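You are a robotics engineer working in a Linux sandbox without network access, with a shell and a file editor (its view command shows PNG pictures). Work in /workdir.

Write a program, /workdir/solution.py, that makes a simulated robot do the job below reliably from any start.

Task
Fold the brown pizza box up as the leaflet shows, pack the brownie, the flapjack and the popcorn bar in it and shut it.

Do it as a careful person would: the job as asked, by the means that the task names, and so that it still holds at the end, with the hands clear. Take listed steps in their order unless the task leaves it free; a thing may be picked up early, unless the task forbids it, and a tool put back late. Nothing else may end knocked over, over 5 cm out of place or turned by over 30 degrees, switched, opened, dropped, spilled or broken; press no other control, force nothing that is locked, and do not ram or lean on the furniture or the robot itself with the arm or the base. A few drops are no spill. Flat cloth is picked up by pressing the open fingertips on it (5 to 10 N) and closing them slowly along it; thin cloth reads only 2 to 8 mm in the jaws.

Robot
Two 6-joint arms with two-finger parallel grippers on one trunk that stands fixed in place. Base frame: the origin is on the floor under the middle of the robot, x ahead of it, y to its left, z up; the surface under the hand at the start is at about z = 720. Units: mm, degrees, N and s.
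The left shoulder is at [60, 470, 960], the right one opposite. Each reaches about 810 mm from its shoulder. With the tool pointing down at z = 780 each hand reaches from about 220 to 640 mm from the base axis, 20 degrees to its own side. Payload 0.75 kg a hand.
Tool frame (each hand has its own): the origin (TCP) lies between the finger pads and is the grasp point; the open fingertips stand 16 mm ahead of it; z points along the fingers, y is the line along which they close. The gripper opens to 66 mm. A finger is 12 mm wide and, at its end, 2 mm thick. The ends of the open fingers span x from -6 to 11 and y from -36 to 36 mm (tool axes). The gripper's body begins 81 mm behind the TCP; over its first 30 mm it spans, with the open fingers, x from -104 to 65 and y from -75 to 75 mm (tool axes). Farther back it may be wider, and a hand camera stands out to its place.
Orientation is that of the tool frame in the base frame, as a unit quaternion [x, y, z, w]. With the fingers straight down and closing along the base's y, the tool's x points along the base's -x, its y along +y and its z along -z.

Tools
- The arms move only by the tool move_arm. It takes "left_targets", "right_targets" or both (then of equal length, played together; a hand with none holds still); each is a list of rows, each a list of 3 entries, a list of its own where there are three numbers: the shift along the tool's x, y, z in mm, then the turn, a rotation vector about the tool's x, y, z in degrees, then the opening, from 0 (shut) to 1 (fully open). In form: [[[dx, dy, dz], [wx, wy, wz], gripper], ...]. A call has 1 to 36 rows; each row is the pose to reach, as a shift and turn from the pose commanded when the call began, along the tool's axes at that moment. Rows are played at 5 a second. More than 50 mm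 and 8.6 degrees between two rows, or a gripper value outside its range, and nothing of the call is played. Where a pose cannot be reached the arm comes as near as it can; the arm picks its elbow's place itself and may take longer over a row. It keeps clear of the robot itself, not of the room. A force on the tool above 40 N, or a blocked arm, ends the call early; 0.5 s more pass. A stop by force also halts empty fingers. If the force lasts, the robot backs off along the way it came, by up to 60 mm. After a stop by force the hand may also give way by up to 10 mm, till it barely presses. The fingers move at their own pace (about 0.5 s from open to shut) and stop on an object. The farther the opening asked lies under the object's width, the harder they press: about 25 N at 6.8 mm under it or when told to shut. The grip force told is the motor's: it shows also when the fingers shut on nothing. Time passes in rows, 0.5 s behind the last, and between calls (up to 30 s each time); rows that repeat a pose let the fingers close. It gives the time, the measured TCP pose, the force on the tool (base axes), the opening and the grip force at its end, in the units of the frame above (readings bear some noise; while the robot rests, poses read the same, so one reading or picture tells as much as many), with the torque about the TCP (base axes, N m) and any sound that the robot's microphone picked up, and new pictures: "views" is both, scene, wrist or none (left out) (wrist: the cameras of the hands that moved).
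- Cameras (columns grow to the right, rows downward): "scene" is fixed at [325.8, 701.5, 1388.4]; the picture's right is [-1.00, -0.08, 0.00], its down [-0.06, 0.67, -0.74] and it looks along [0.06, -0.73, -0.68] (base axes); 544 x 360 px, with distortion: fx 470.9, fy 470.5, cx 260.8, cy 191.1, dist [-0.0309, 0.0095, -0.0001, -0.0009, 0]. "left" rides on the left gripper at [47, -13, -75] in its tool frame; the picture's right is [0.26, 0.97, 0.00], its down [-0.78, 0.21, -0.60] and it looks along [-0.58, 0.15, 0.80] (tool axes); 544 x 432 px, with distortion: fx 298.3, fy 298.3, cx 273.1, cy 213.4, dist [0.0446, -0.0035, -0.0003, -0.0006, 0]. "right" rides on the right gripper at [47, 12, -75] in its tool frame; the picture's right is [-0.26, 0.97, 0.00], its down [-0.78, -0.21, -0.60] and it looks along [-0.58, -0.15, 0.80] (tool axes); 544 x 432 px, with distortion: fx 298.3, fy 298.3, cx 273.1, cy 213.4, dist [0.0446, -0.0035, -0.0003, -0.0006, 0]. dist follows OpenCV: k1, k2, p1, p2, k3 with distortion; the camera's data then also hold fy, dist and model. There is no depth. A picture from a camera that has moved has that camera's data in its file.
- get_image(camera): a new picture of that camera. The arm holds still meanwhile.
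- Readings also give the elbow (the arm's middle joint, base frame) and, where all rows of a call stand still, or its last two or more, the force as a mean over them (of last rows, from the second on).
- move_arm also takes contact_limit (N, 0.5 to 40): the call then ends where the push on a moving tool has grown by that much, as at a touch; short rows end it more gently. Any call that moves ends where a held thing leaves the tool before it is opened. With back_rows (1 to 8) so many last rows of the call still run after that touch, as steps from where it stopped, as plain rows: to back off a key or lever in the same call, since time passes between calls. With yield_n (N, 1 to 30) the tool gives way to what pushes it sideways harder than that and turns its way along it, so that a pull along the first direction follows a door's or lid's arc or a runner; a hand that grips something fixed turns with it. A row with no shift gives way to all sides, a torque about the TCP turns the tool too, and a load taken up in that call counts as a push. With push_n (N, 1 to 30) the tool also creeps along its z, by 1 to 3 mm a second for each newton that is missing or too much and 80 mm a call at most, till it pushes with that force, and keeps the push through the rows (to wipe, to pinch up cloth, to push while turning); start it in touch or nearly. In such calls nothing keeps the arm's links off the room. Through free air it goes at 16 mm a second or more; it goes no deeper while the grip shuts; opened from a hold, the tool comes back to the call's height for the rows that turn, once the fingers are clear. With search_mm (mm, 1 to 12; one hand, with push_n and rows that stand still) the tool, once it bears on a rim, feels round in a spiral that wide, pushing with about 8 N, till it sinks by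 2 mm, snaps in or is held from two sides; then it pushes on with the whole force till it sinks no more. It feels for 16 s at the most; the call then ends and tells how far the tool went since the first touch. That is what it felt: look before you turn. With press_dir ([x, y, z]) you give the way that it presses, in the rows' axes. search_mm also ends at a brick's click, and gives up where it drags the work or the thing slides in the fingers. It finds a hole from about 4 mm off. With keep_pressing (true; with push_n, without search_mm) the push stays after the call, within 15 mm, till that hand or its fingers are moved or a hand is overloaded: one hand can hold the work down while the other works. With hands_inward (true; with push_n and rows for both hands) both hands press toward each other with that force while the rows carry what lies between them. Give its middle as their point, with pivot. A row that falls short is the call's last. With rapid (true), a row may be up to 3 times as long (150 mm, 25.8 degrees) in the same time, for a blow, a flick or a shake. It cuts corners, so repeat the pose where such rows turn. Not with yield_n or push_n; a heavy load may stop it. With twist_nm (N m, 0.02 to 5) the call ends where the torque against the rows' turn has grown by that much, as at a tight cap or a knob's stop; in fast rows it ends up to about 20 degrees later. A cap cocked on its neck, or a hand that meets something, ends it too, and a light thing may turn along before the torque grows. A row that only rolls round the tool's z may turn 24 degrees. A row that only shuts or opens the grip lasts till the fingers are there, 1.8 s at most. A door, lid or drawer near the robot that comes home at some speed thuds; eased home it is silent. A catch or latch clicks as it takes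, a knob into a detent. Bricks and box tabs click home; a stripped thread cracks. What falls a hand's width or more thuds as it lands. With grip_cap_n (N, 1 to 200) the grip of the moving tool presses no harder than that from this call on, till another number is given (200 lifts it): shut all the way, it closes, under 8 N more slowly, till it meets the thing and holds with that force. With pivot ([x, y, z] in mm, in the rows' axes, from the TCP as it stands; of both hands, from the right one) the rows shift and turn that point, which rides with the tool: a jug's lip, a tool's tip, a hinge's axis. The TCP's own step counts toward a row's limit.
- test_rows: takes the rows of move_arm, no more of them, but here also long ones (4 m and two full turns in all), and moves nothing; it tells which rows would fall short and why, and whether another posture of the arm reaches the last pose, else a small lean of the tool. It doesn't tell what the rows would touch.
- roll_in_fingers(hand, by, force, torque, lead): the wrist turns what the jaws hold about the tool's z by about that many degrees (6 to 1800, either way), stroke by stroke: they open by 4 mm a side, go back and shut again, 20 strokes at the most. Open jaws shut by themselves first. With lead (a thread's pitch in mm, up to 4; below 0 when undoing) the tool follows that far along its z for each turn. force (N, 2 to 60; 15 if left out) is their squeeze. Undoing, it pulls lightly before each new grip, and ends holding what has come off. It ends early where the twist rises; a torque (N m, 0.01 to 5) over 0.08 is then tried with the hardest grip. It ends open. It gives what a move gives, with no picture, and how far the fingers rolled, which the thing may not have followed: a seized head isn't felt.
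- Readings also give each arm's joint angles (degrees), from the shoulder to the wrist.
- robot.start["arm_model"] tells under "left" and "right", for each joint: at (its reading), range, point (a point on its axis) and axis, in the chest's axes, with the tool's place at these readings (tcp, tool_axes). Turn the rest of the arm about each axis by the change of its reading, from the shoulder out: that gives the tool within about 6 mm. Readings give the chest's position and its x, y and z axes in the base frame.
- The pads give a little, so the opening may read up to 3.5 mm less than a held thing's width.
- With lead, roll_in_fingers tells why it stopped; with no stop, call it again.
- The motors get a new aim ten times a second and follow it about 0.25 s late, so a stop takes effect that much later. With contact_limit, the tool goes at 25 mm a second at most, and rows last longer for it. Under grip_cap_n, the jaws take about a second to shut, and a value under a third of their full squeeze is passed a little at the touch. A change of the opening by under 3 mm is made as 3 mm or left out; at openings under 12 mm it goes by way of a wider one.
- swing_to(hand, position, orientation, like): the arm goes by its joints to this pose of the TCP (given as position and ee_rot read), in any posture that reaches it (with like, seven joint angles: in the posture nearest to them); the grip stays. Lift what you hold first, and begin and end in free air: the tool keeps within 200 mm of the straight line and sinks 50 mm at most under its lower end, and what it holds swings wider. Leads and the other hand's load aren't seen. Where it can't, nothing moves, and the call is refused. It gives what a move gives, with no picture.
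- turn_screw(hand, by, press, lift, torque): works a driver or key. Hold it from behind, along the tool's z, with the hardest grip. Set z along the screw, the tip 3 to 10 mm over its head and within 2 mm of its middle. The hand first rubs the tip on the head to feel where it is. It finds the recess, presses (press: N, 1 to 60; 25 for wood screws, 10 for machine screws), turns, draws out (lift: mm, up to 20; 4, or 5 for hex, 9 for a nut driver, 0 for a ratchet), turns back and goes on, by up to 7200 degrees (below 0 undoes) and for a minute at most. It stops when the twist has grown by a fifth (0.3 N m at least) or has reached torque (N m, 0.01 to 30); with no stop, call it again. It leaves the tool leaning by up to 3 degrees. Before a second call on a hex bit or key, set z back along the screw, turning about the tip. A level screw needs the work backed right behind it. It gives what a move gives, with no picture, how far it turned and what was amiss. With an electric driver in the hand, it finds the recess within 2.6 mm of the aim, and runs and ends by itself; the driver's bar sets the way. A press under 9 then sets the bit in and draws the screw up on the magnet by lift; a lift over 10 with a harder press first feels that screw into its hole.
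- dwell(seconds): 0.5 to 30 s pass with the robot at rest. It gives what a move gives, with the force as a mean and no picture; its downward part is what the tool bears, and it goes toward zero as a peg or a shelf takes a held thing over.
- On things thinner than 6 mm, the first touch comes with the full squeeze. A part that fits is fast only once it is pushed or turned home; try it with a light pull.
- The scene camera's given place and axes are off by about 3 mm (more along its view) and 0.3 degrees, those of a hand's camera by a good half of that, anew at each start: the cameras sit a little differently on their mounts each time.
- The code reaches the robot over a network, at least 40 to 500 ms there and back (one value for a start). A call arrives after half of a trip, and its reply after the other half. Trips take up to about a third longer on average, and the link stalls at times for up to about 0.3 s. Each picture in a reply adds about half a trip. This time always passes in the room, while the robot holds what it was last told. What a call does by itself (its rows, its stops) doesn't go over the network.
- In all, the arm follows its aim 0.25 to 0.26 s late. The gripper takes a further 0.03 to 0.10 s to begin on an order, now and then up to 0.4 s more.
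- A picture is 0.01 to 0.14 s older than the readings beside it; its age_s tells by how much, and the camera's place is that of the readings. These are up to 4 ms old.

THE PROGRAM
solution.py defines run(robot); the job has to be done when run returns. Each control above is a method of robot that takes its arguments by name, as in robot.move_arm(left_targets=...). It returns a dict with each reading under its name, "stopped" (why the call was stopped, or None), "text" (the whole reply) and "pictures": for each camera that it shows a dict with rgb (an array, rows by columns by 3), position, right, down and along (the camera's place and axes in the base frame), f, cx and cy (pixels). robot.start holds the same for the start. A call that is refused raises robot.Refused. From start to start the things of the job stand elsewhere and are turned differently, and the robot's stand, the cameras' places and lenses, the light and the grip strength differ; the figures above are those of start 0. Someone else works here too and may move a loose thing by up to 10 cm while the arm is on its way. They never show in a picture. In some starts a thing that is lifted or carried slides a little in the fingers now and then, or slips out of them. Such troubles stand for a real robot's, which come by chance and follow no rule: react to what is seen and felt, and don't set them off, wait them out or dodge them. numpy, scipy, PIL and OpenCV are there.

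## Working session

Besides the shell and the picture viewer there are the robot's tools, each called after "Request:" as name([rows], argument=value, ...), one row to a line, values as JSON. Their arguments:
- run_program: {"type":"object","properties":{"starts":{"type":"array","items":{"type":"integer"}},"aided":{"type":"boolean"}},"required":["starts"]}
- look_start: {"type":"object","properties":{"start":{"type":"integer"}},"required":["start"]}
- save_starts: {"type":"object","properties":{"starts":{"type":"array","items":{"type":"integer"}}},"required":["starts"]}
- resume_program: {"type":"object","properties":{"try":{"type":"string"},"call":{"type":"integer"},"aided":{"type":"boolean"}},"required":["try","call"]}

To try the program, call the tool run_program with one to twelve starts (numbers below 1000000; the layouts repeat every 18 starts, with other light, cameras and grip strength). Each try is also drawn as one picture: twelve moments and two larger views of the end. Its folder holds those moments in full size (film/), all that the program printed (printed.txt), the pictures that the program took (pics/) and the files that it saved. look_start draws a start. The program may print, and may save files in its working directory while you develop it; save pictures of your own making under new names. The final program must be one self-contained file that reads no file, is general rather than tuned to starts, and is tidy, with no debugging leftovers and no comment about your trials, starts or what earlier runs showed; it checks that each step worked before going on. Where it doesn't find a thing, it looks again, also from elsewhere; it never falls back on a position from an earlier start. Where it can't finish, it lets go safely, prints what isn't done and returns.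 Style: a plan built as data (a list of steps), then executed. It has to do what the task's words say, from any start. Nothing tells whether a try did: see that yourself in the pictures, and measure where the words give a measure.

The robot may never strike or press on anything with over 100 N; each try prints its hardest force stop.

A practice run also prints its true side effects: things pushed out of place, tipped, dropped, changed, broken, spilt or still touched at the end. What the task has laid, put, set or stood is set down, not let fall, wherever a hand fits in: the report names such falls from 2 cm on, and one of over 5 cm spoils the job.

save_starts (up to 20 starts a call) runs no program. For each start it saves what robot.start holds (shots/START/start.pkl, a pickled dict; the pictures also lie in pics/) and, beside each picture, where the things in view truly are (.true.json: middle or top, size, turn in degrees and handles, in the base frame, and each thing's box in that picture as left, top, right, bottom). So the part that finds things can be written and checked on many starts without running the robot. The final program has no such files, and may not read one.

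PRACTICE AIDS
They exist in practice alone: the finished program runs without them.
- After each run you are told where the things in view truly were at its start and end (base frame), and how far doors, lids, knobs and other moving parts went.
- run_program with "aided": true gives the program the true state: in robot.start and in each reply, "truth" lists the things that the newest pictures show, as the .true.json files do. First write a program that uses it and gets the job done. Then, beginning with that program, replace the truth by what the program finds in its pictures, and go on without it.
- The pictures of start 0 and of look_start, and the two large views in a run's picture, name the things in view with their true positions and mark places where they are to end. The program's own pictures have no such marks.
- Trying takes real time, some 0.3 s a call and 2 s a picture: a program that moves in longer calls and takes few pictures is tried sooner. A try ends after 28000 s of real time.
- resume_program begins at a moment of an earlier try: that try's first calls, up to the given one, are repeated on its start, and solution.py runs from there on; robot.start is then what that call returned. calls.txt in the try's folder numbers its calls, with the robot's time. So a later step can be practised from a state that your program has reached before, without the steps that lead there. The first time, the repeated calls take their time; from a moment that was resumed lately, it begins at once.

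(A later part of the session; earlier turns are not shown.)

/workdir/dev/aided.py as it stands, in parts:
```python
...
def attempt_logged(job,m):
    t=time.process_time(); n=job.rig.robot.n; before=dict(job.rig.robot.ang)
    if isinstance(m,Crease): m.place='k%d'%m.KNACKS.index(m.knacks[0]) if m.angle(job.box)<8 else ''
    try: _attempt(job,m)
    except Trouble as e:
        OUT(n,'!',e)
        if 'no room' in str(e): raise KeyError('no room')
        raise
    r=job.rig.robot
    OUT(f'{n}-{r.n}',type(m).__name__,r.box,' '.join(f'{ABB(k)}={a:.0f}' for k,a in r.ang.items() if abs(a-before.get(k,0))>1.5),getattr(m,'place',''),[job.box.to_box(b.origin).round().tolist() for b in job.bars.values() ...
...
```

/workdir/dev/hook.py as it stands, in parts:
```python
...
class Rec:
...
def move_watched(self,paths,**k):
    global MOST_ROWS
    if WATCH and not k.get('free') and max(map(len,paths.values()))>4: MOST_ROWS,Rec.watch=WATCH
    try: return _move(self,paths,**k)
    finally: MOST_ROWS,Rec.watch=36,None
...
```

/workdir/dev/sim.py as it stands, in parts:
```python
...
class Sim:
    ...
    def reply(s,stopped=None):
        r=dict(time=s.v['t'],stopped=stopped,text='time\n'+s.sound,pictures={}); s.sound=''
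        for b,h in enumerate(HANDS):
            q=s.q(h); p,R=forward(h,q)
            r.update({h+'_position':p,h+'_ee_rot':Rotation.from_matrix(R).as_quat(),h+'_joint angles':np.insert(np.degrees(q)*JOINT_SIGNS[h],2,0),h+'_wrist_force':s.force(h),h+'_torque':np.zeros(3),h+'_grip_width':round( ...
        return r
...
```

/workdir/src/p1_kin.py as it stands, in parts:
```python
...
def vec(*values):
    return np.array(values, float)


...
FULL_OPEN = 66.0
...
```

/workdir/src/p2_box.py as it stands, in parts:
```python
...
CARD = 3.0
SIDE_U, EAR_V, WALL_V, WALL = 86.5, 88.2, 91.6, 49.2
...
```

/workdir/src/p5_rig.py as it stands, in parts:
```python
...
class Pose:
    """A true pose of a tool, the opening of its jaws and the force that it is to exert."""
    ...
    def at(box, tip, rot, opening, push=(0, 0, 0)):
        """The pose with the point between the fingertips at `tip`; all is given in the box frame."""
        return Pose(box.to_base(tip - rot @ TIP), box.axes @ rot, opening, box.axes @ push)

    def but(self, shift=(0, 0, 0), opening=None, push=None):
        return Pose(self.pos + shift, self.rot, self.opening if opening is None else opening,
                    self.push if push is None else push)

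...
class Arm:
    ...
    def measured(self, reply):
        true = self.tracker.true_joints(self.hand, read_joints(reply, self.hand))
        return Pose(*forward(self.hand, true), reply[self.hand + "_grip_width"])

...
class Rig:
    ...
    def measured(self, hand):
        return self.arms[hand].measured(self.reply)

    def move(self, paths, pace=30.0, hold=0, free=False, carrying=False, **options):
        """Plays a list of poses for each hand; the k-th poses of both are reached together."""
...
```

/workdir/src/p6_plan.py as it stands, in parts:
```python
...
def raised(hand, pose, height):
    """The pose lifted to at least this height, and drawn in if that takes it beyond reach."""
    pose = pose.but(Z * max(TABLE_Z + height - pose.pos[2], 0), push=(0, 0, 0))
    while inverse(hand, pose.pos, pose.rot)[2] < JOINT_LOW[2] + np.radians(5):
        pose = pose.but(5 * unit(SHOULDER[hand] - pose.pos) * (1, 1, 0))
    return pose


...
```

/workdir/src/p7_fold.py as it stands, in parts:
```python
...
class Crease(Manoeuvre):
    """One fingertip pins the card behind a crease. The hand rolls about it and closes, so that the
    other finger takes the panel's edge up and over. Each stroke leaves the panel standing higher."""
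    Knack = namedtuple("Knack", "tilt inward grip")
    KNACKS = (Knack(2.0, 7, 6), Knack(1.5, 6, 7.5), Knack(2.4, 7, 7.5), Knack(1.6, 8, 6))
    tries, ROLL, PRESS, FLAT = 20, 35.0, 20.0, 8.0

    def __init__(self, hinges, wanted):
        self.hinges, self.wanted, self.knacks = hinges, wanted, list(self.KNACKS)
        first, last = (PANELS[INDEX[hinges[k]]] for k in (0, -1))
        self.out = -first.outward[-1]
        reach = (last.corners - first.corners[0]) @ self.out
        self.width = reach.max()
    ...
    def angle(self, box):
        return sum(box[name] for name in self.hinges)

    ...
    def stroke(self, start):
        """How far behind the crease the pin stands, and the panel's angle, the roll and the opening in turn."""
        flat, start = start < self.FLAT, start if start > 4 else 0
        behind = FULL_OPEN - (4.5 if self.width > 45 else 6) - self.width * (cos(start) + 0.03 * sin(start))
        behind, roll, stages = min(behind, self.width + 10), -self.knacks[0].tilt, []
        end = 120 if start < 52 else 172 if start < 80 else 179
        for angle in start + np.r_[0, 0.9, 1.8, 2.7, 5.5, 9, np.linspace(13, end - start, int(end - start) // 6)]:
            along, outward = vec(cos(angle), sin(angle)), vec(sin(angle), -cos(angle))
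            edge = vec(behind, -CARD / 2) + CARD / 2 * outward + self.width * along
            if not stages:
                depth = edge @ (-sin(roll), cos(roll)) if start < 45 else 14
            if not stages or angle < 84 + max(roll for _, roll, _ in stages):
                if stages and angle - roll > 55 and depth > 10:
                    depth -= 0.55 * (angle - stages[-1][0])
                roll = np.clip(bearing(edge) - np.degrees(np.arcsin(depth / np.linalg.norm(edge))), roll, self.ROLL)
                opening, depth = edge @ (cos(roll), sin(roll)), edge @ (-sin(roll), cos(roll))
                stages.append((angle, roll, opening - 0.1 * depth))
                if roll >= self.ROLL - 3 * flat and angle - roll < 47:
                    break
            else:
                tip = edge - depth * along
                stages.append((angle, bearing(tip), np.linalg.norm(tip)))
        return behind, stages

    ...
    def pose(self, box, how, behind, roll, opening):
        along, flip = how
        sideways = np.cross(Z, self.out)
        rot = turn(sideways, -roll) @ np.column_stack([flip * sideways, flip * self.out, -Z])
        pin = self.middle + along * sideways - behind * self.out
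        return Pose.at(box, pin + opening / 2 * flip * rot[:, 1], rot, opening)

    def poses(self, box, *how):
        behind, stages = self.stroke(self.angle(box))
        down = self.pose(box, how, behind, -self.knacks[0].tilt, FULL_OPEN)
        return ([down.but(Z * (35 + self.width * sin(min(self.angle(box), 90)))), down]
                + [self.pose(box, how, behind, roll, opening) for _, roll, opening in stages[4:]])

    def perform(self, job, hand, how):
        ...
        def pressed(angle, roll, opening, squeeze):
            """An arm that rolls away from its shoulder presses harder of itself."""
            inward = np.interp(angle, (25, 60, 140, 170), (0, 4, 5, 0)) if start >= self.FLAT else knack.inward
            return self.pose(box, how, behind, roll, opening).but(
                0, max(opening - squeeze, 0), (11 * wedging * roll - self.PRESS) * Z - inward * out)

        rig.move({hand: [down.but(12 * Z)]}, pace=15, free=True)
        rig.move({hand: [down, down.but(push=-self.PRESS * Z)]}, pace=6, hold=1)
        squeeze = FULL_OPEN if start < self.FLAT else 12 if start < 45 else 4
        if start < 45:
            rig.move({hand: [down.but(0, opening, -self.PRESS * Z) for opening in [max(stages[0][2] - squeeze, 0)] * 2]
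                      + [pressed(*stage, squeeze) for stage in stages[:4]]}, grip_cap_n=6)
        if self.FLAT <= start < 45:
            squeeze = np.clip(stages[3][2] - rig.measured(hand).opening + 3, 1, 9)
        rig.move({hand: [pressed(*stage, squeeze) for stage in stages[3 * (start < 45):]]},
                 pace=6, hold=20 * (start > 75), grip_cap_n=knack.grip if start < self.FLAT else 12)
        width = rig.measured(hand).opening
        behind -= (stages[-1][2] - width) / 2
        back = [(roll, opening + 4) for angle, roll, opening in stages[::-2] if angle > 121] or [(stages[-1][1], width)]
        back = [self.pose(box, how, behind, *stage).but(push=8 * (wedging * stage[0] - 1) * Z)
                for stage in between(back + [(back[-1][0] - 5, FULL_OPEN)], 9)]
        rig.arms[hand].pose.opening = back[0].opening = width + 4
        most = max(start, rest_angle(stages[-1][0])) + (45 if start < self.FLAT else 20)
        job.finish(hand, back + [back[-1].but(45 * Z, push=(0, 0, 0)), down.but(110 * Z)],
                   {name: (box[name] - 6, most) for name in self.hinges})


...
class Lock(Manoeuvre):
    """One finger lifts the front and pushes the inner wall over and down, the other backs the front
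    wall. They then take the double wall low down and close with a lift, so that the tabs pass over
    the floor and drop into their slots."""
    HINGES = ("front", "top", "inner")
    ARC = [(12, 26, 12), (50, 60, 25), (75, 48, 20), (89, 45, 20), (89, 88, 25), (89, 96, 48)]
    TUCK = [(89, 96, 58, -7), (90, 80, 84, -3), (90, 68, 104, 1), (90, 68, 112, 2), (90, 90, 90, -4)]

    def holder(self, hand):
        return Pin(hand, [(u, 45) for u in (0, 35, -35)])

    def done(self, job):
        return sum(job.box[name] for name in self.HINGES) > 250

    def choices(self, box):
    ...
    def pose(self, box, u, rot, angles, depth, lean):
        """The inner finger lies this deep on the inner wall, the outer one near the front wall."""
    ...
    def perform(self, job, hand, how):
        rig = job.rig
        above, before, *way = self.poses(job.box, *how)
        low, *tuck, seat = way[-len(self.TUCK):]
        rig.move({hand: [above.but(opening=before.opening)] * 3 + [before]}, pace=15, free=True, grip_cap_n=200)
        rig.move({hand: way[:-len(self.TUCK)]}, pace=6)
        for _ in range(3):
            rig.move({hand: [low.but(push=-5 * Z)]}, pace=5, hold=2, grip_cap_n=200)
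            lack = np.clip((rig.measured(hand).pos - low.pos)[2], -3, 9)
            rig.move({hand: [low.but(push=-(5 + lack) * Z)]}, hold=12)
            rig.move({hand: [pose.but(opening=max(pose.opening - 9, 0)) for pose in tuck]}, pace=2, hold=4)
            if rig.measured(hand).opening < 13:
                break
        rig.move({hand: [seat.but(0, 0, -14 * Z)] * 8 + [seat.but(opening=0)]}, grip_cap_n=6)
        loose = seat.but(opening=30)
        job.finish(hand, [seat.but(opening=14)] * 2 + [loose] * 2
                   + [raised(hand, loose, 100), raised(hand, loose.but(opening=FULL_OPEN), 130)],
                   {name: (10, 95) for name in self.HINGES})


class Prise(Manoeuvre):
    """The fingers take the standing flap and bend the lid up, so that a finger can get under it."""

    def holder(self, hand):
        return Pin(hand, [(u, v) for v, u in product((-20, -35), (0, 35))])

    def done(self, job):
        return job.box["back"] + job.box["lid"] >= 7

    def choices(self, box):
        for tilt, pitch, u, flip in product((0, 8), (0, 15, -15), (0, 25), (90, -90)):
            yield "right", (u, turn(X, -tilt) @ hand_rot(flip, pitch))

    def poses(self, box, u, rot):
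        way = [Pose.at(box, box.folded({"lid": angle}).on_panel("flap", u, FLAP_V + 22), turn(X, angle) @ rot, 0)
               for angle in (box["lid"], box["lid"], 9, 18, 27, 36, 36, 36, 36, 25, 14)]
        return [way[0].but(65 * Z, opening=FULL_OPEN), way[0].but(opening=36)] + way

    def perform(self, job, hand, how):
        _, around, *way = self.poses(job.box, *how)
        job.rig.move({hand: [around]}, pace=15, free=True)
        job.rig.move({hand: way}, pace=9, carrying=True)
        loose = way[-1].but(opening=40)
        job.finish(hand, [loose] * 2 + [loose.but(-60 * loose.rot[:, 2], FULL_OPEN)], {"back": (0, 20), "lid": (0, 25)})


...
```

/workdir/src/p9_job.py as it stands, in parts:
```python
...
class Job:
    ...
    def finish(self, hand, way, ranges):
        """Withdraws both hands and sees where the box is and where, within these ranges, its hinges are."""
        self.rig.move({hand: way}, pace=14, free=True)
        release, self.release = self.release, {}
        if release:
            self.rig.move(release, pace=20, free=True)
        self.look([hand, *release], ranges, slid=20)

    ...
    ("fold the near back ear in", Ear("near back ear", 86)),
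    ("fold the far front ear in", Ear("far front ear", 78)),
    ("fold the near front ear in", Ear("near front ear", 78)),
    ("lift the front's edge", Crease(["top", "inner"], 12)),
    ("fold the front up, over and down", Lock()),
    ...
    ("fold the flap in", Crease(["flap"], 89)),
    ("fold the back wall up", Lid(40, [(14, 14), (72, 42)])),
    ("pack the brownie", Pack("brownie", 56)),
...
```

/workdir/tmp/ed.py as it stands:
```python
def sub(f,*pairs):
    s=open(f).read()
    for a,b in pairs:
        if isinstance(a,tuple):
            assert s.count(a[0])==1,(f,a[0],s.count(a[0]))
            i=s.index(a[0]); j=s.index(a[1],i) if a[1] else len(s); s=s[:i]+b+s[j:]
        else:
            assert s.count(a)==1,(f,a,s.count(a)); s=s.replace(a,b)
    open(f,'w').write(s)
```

```bash
cd /workdir && export OMP_NUM_THREADS=1 && NOISE=2 python3 dev/lock.py '[[88],[84],[.6],[0]]' | tail -42 | awk 'NR<8||NR>12' | sed -E 's/ \[[^]]*\]//; s/(far|near) //g' | cut -c1-250 | awk 'NR%3!=0'
```

```text
22 0 82 47 20 | 87 89 85 88 g45 inner/f-1@-68,73:F-2.3,2.0 front/E@-91,10:F0.1,-0.0 front/E@-91,8:F0.1,-0.0
23 2 88 46 19 | 87 89 85 90 g48 inner/f-1@-61,71:F-2.4,1.9 front/E@-90,8:F0.1,-0.1 top/E@-90,52:F0.2,-0.2
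25 6 91 58 28 | 88 92 87 94 g51 inner/f-1@-53,58:F-3.5,4.3 front/E@-90,49:F2.5,-0.2 top/E@-87,51:F0.3,-0.8 top/E@-88,51:F0.1,-2.9
26 8 91 63 30 | 88 93 87 94 g49 inner/f-1@-52,53:F-3.7,5.2 front/E@-90,49:F3.0,-0.0 top/E@-87,51:F0.3,-1.0 top/E@-88,50:F0.1,-5.0
28 12 91 70 35 | 88 92 88 94 g45 front/f1@-93,27:F-1.6,1.1 inner/f-1@-51,45:F-2.5,5.7 front/E@-90,49:F2.7,-0.0 top/E@-87,50:F0.3,-1.3 top/E@-88,50:F0.2,-4.5
34 2 91 85 60 | 90 91 90 92 g30 inner/f-1@-63,22:F1.9,6.2 top/E@-88,49:F-0.3,-1.0 top/E@-89,49:F-0.3,-0.8
36 0 90 88 62 | 90 90 90 90 g30 inner/f-1@-65,18:F5.7,7.7 front/E@-90,49:F0.1,0.0 top/E@-89,49:F-1.7,-5.5
37 2 90 89 64 | 90 90 90 90 g30 front/f1@-93,51:F-2.8,2.7 inner/f-1@-65,15:F2.5,5.3 front/E@-90,49:F1.1,0.2 top/E@-90,49:F0.0,-2.7 top/E@-90,49:F-0.5,-5.9
39 6 90 90 65 | 90 90 90 90 g30 front/f1@-93,51:F-2.5,2.4 inner/f-1@-66,14:F2.4,5.1 front/E@-90,49:F0.6,0.1 top/E@-90,49:F0.1,-2.5 top/E@-90,49:F-0.3,-4.1
40 8 90 90 65 | 90 90 90 90 g30 front/f1@-93,51:F-2.4,2.3 inner/f-1@-66,14:F2.4,5.0 front/E@-90,49:F0.5,0.1 top/E@-87,49:F0.0,-1.7 top/E@-87,49:F-0.2,-2.3
42 12 90 90 65 | 90 90 90 90 g30 front/f1@-93,51:F-2.2,2.1 inner/f-1@-66,14:F2.3,4.8 front/E@-90,49:F0.3,0.1 front/E@-90,49:F0.2,-0.0 top/E@-87,49:F-0.2,-3.1 top/E@-87,49:F-0.2,-1.6
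43 0 91 90 71 | 90 90 90 90 g26 front/f1@-93,51:F-6.6,6.4 inner/f-1@-70,14:F4.0,3.1 bottom/tab1@-69,3:F-0.1,0.5 front/E@-90,49:F1.6,0.0 front/E@-90,49:F1.6,0.0 top/E@-87,49:F-0.3,-1.4 top/E@-87,49:F-0.4,-3.4
45 4 89 74 99 | 89 90 89 90 g14 front/f1@-93,19:F-16.0,10.2 inner/f-1@-79,16:F14.0,-8.5 bottom/tab1@-80,3:F1.9,3.1 front/E@-90,7:F0.4,-0.1 front/E@-90,7:F0.3,-0.1 inner/E@-87,49:F-3.2,-0.1 inner/E@-87,49:F-3.2,-0.1
46 6 90 72 107 | 89 90 89 90 g10 front/f1@-93,16:F-20.3,12.0 inner/f-1@-83,17:F18.1,-9.5 bottom/tab1@-83,3:F3.2,5.9 front/E@-90,6:F0.4,-0.2 front/E@-90,6:F0.4,-0.2 inner/E@-87,49:F-3.7,2.0 inner/E@-87,49:F-3.6,2.0
48 10 90 71 109 | 89 90 89 90 g9 front/f1@-93,18:F-26.2,-10.8 inner/f-1@-84,19:F20.9,14.0 b0/tab1@-87,3:F-1.1,6.7 front/E@-90,6:F0.6,0.2 front/E@-90,6:F0.6,0.3 inner/E@-87,8:F-7.7,-4.6 inner/E@-87,8:F-7.7,-4.6
49 0 90 75 105 | 89 90 89 90 g9 front/f1@-93,16:F-5.9,4.9 inner/f-1@-84,16:F5.3,-3.5 front/E@-90,6:F0.5,0.3 front/E@-90,6:F0.4,0.2 top/E@-90,49:F-0.3,-1.2 top/E@-90,49:F-0.2,-1.0 inner/E@-87,49:F-2.0,-1.2 inner/E@-87,49:F-2.0,-1.2
51 4 90 84 96 | 90 90 90 90 g10 front/f1@-93,51:F-5.5,4.7 inner/f-1@-84,6:F6.5,3.9 b0/tab1@-87,1:F0.6,0.3 front/E@-90,49:F0.9,-0.0 front/E@-90,49:F0.9,-0.0 top/E@-90,49:F0.2,-0.3 top/E@-90,49:F0.1,-0.2 inner/E@-87,6:F-1.1,-0.2 inner/E@-87,6:F-1.1,-0.
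52 6 90 84 96 | 90 90 90 90 g10 front/f1@-93,51:F-5.7,4.9 inner/f-1@-84,6:F6.9,3.3 b0/tab1@-87,1:F0.8,-0.3 front/E@-90,49:F1.2,0.3 front/E@-90,49:F1.2,0.3 top/E@-90,49:F0.1,-0.2 inner/E@-87,6:F-1.1,0.2 inner/E@-87,6:F-1.1,0.2
54 10 90 84 96 | 90 90 90 90 g10 front/f1@-93,51:F-5.5,2.4 inner/f-1@-84,6:F6.7,2.4 b0/tab1@-87,1:F0.8,-0.4 front/E@-90,49:F1.1,0.3 front/E@-90,49:F1.2,0.3 top/E@-90,49:F0.1,-0.2 inner/E@-87,6:F-1.0,0.3 inner/E@-87,6:F-1.0,0.3
55 12 90 84 97 | 90 90 90 90 g10 front/f1@-93,51:F-5.4,-1.2 inner/f-1@-84,6:F6.8,0.2 b0/tab1@-87,1:F0.7,-0.4 front/E@-90,49:F0.8,-0.2 front/E@-90,49:F0.9,-0.2 top/E@-90,49:F0.2,-0.2 inner/E@-87,6:F-1.1,0.6 inner/E@-87,6:F-1.1,0.6
57 2 89 82 98 | 90 90 90 90 g30 bottom/tab1@-83,2:F-1.5,-0.0 front/E@-90,6:F0.2,-0.1 front/E@-90,6:F0.2,-0.1 inner/E@-87,49:F-1.7,-0.0 inner/E@-87,49:F-1.7,-0.0
58 4 89 82 98 | 90 90 90 90 g30 bottom/tab1@-83,2:F-1.5,-0.0 front/E@-90,6:F0.2,-0.1 front/E@-90,6:F0.2,-0.1 inner/E@-87,49:F-1.7,-0.0 inner/E@-87,49:F-1.7,-0.0
60 8 89 82 98 | 90 90 90 90 g30 bottom/tab1@-83,2:F-1.5,-0.0 front/E@-90,6:F0.2,-0.1 front/E@-90,6:F0.2,-0.1 inner/E@-87,49:F-1.7,-0.0 inner/E@-87,49:F-1.7,-0.0
61 10 89 82 98 | 90 90 90 90 g42 bottom/tab1@-83,2:F-1.5,-0.0 front/E@-90,6:F0.2,-0.1 front/E@-90,6:F0.2,-0.1 inner/E@-87,49:F-1.7,-0.0 inner/E@-87,49:F-1.7,-0.0
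(88, 84, 0.6) n(90>50,95)
```

```bash
cd /workdir && cat > /tmp/e.py <<'EOF'
exec(open('tmp/ed.py').read())
sub('src/p7_fold.py',
(("            rig.move({hand: [pose.but(opening=max(pose.opening - 9, 0))","class Prise"),'''            rig.move({hand: [pose.but(opening=max(pose.opening - 9, 0)) for pose in tuck]}, pace=2, hold=1)
            if rig.measured(hand).opening < 13:
                break
        rig.move({hand: [seat.but(0, 0, -14 * Z)] * 4 + [seat.but(opening=0)]}, grip_cap_n=10)
        ridge = Pose.at(job.box, vec(how[0], 4.5 - WALL_V, WALL + CARD), how[1], 0)
        rig.move({hand: [seat.but(opening=22)] * 2 + [ridge.but(16 * Z, 22)] + [ridge.but(16 * Z)] * 2}, pace=14, grip_cap_n=200)
        rig.move({hand: [ridge, ridge.but(push=-22 * Z)]}, pace=6, hold=6)
        firm = rig.measured(hand).pos[2] > ridge.pos[2] - 7
        job.finish(hand, [ridge, raised(hand, ridge, 100), raised(hand, ridge.but(opening=FULL_OPEN), 130)],
                   {name: (80, 100) if firm else (10, 95) for name in self.HINGES})


'''),
("(90, 90, 90, -4)]","(90, 90, 90, -6)]"),
("KNACKS = (Knack(2.0, 7, 6), Knack(1.5, 6, 7.5), Knack(2.4, 7, 7.5), Knack(1.6, 8, 6))","KNACKS = (Knack(2.0, 3, 10), Knack(1.7, 5, 8.5), Knack(2.4, 3, 12), Knack(2.0, 1, 8.5))"),
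("np.r_[0, 0.9, 1.8, 2.7, 5.5, 9, np.linspace(13,","np.r_[0, 0.9, 1.8, 3, 4.5, 6, 8, 10.5, np.linspace(13,"),
("if roll >= self.ROLL - 3 * flat and angle - roll < 47:","if roll >= self.ROLL - 3 * flat and angle - roll < 47:"),
(("        squeeze = FULL_OPEN if start < self.FLAT","        width = rig.measured"),'''        squeeze = FULL_OPEN if start < self.FLAT else 12 if start < 45 else 4
        if start < 45:
            rig.move({hand: [down.but(0, opening, -self.PRESS * Z) for opening in [max(stages[0][2] - squeeze, 0)] * 2]
                      + [pressed(*stage, squeeze) for stage in stages[:4]]}, grip_cap_n=6)
        if self.FLAT <= start < 45:
            squeeze = np.clip(stages[3][2] - rig.measured(hand).opening + 3, 1, 9)
        waits = {5: 24, 7: 10} if start < 3 else {}
        rig.move({hand: [pressed(*stages[k], squeeze) for k in range(3 * (start < 45), len(stages))
                         for _ in range(waits.get(k, 1))]},
                 pace=6, hold=20 * (start > 75), grip_cap_n=knack.grip if start < self.FLAT else 12)
'''),
("for _, roll, opening in stages[4:]])","for _, roll, opening in stages[6:]])"))
sub('src/p9_job.py',('''    ("fold the back wall up",''','''    ("lift the lid's edge", Prise()),
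    ("fold the back wall up",'''),('"far front ear", 78','"far front ear", 74'),('"near front ear", 78','"near front ear", 74'))
EOF
python3 /tmp/e.py && export OMP_NUM_THREADS=1 && time NOISE=2 python3 dev/lock.py '[[85,88],[80],[.6],range(6)]'; python3 dev/pinch.py '[[{}],range(8),range(1)]'
```

```text
(85, 80, 0.6) n(91>49,98) n(91>50,95) Y(92>82,94) Y(91>81,97) n(89>50,90) Y(91>79,91)
(88, 80, 0.6) Y(91>72,95) Y(91>82,93) Y(92>81,92) Y(92>82,95) n(90>51,90) n(91>51,90)
{} 
   13(15) 10(8) 6(16) 9(6) 8(5) 10(1) 8(8) 9(1)
real	1m8.027s
user	2m12.148s
sys	0m0.156s
```

```bash
cd /workdir && cat > /tmp/e.py <<'EOF'
exec(open('tmp/ed.py').read())
sub('src/p7_fold.py',
('"tilt inward grip")','"tilt feel wait")'),
("KNACKS = (Knack(2.0, 3, 10), Knack(1.7, 5, 8.5), Knack(2.4, 3, 12), Knack(2.0, 1, 8.5))","KNACKS = (Knack(2.5, False, False), Knack(1.8, True, False), Knack(2.5, False, True), Knack(1.8, True, True))"),
("np.r_[0, 0.9, 1.8, 3, 4.5, 6, 8, 10.5, np.linspace(13,","np.r_[0, 0.9, 1.8, 3, 4.8, 7, 10, np.linspace(13,"),
("else knack.inward","else 6"),
(("        squeeze = FULL_OPEN if start < self.FLAT","        width = rig.measured"),'''        squeeze = FULL_OPEN if start < self.FLAT else 12 if start < 45 else 4
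        closing = [down.but(0, max(stages[0][2] - squeeze, 0), -self.PRESS * Z)] * 2
        if start < 2.5 and knack.feel:
            rig.move({hand: closing}, grip_cap_n=6)
            first, width = rig.reply[hand + "_torque"] @ np.cross(out, Z), rig.measured(hand).opening
            for tilt in np.arange(2.15, 3.6, 0.3):
                closing = [self.pose(box, how, behind, -tilt, stages[0][2]).but(0, 0, -self.PRESS * Z - 2 * out)]
                rig.move({hand: closing})
                if rig.reply[hand + "_torque"] @ np.cross(out, Z) > min(first + 0.42, 0) or rig.measured(hand).opening < width - 1.5:
                    break
        if start < 2.5 and knack.wait:
            rig.move({hand: closing + [pressed(*stage, squeeze) for stage in stages[:5]]}, hold=26, grip_cap_n=6)
            closing = [pressed(*stages[3], squeeze)] + [pressed(*stages[3], -5)] * 2 + [pressed(0, -2, stages[0][2], -5)] + [pressed(0, -2, stages[0][2], squeeze)] * 2
        if start < 45:
            rig.move({hand: closing + [pressed(*stage, squeeze) for stage in stages[knack.wait:4]]}, grip_cap_n=6)
        if self.FLAT <= start < 45:
            squeeze = np.clip(stages[3][2] - rig.measured(hand).opening + 3, 1, 9)
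        rig.move({hand: [pressed(*stage, squeeze) for stage in stages[3 * (start < 45):]]},
                 pace=6, hold=20 * (start > 75 or len(self.hinges) > 1), grip_cap_n=7.5 if start < self.FLAT else 12)
'''))
sub('src/p9_job.py',('Crease(["top", "inner"], 12)','Crease(["top", "inner"], 10)'))
sub('dev/aided.py',("    if isinstance(m,Crease): m.place='k%d'%m.KNACKS.index(m.knacks[0]) if m.angle(job.box)<8 else ''","    if isinstance(m,Crease):\n        if not hasattr(m,'place'): k=int(time.time()*1e4)%len(m.knacks); m.knacks=m.knacks[k:]+m.knacks[:k]\n        m.place='k%d'%m.KNACKS.index(m.knacks[0]) if m.angle(job.box)<2.5 else 'kk' if m.angle(job.box)<8 else ''"))
sub('dev/hook.py',("and max(map(len,paths.values()))>4: MOST","and (max(map(len,paths.values()))>4 or Rec.tag=='s9' and 'left' in paths): MOST"))
EOF
python3 /tmp/e.py && export OMP_NUM_THREADS=1 && python3 dev/pinch.py '[[dict(knacks=[k]) for k in Crease.KNACKS],[0,3,4,5],range(1)]' 2>&1 | tail -8
```

```text
    ~~~^^^^^^
    self._send_bytes(_ForkingPickler.dumps(obj))
                     ~~~~~~~~~~~~~~~~~~~~~^^^^^
    cls(buf, protocol).dump(obj)
    ~~~~~~~~~~~~~~~~~~~~~~~^^^^^
_pickle.PicklingError: Can't pickle <class 'sim.Knack'>: attribute lookup Knack on sim failed
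```

```bash
cd /workdir && wc -l src/* dev/* && ls tmp | head -80
```

```text
   118 src/p1_kin.py
   139 src/p2_box.py
   124 src/p3_view.py
   214 src/p4_track.py
    18 src/p4b_things.py
   152 src/p5_rig.py
   122 src/p6_plan.py
   511 src/p7_fold.py
   196 src/p9_job.py
    67 dev/aided.py
    16 dev/e1.py
    35 dev/e2.py
    25 dev/e3.py
    31 dev/e4.py
    27 dev/e5.py
    22 dev/e6.py
    30 dev/e7.py
    24 dev/e8.py
    61 dev/flat0.py
    54 dev/hook.py
    26 dev/kin0.py
    25 dev/lib0.py
    60 dev/lib1.py
    43 dev/loc.py
    42 dev/lock.py
    10 dev/mk.py
    27 dev/oracle.py
    26 dev/pinch.py
    13 dev/room.py
   126 dev/sim.py
     4 dev/tail.py
    29 dev/x0.py
  2417 total
a.png
avg.npy
b.png
base.py
cal.pkl
cal.py
cr.py
cr2.py
dry.py
ed.py
f.py
fing.py
fr.py
j.py
l.sh
lay.py
mont.py
o.sh
o.txt
rect.py
t1.py
t2.py
top.py
v.py
```

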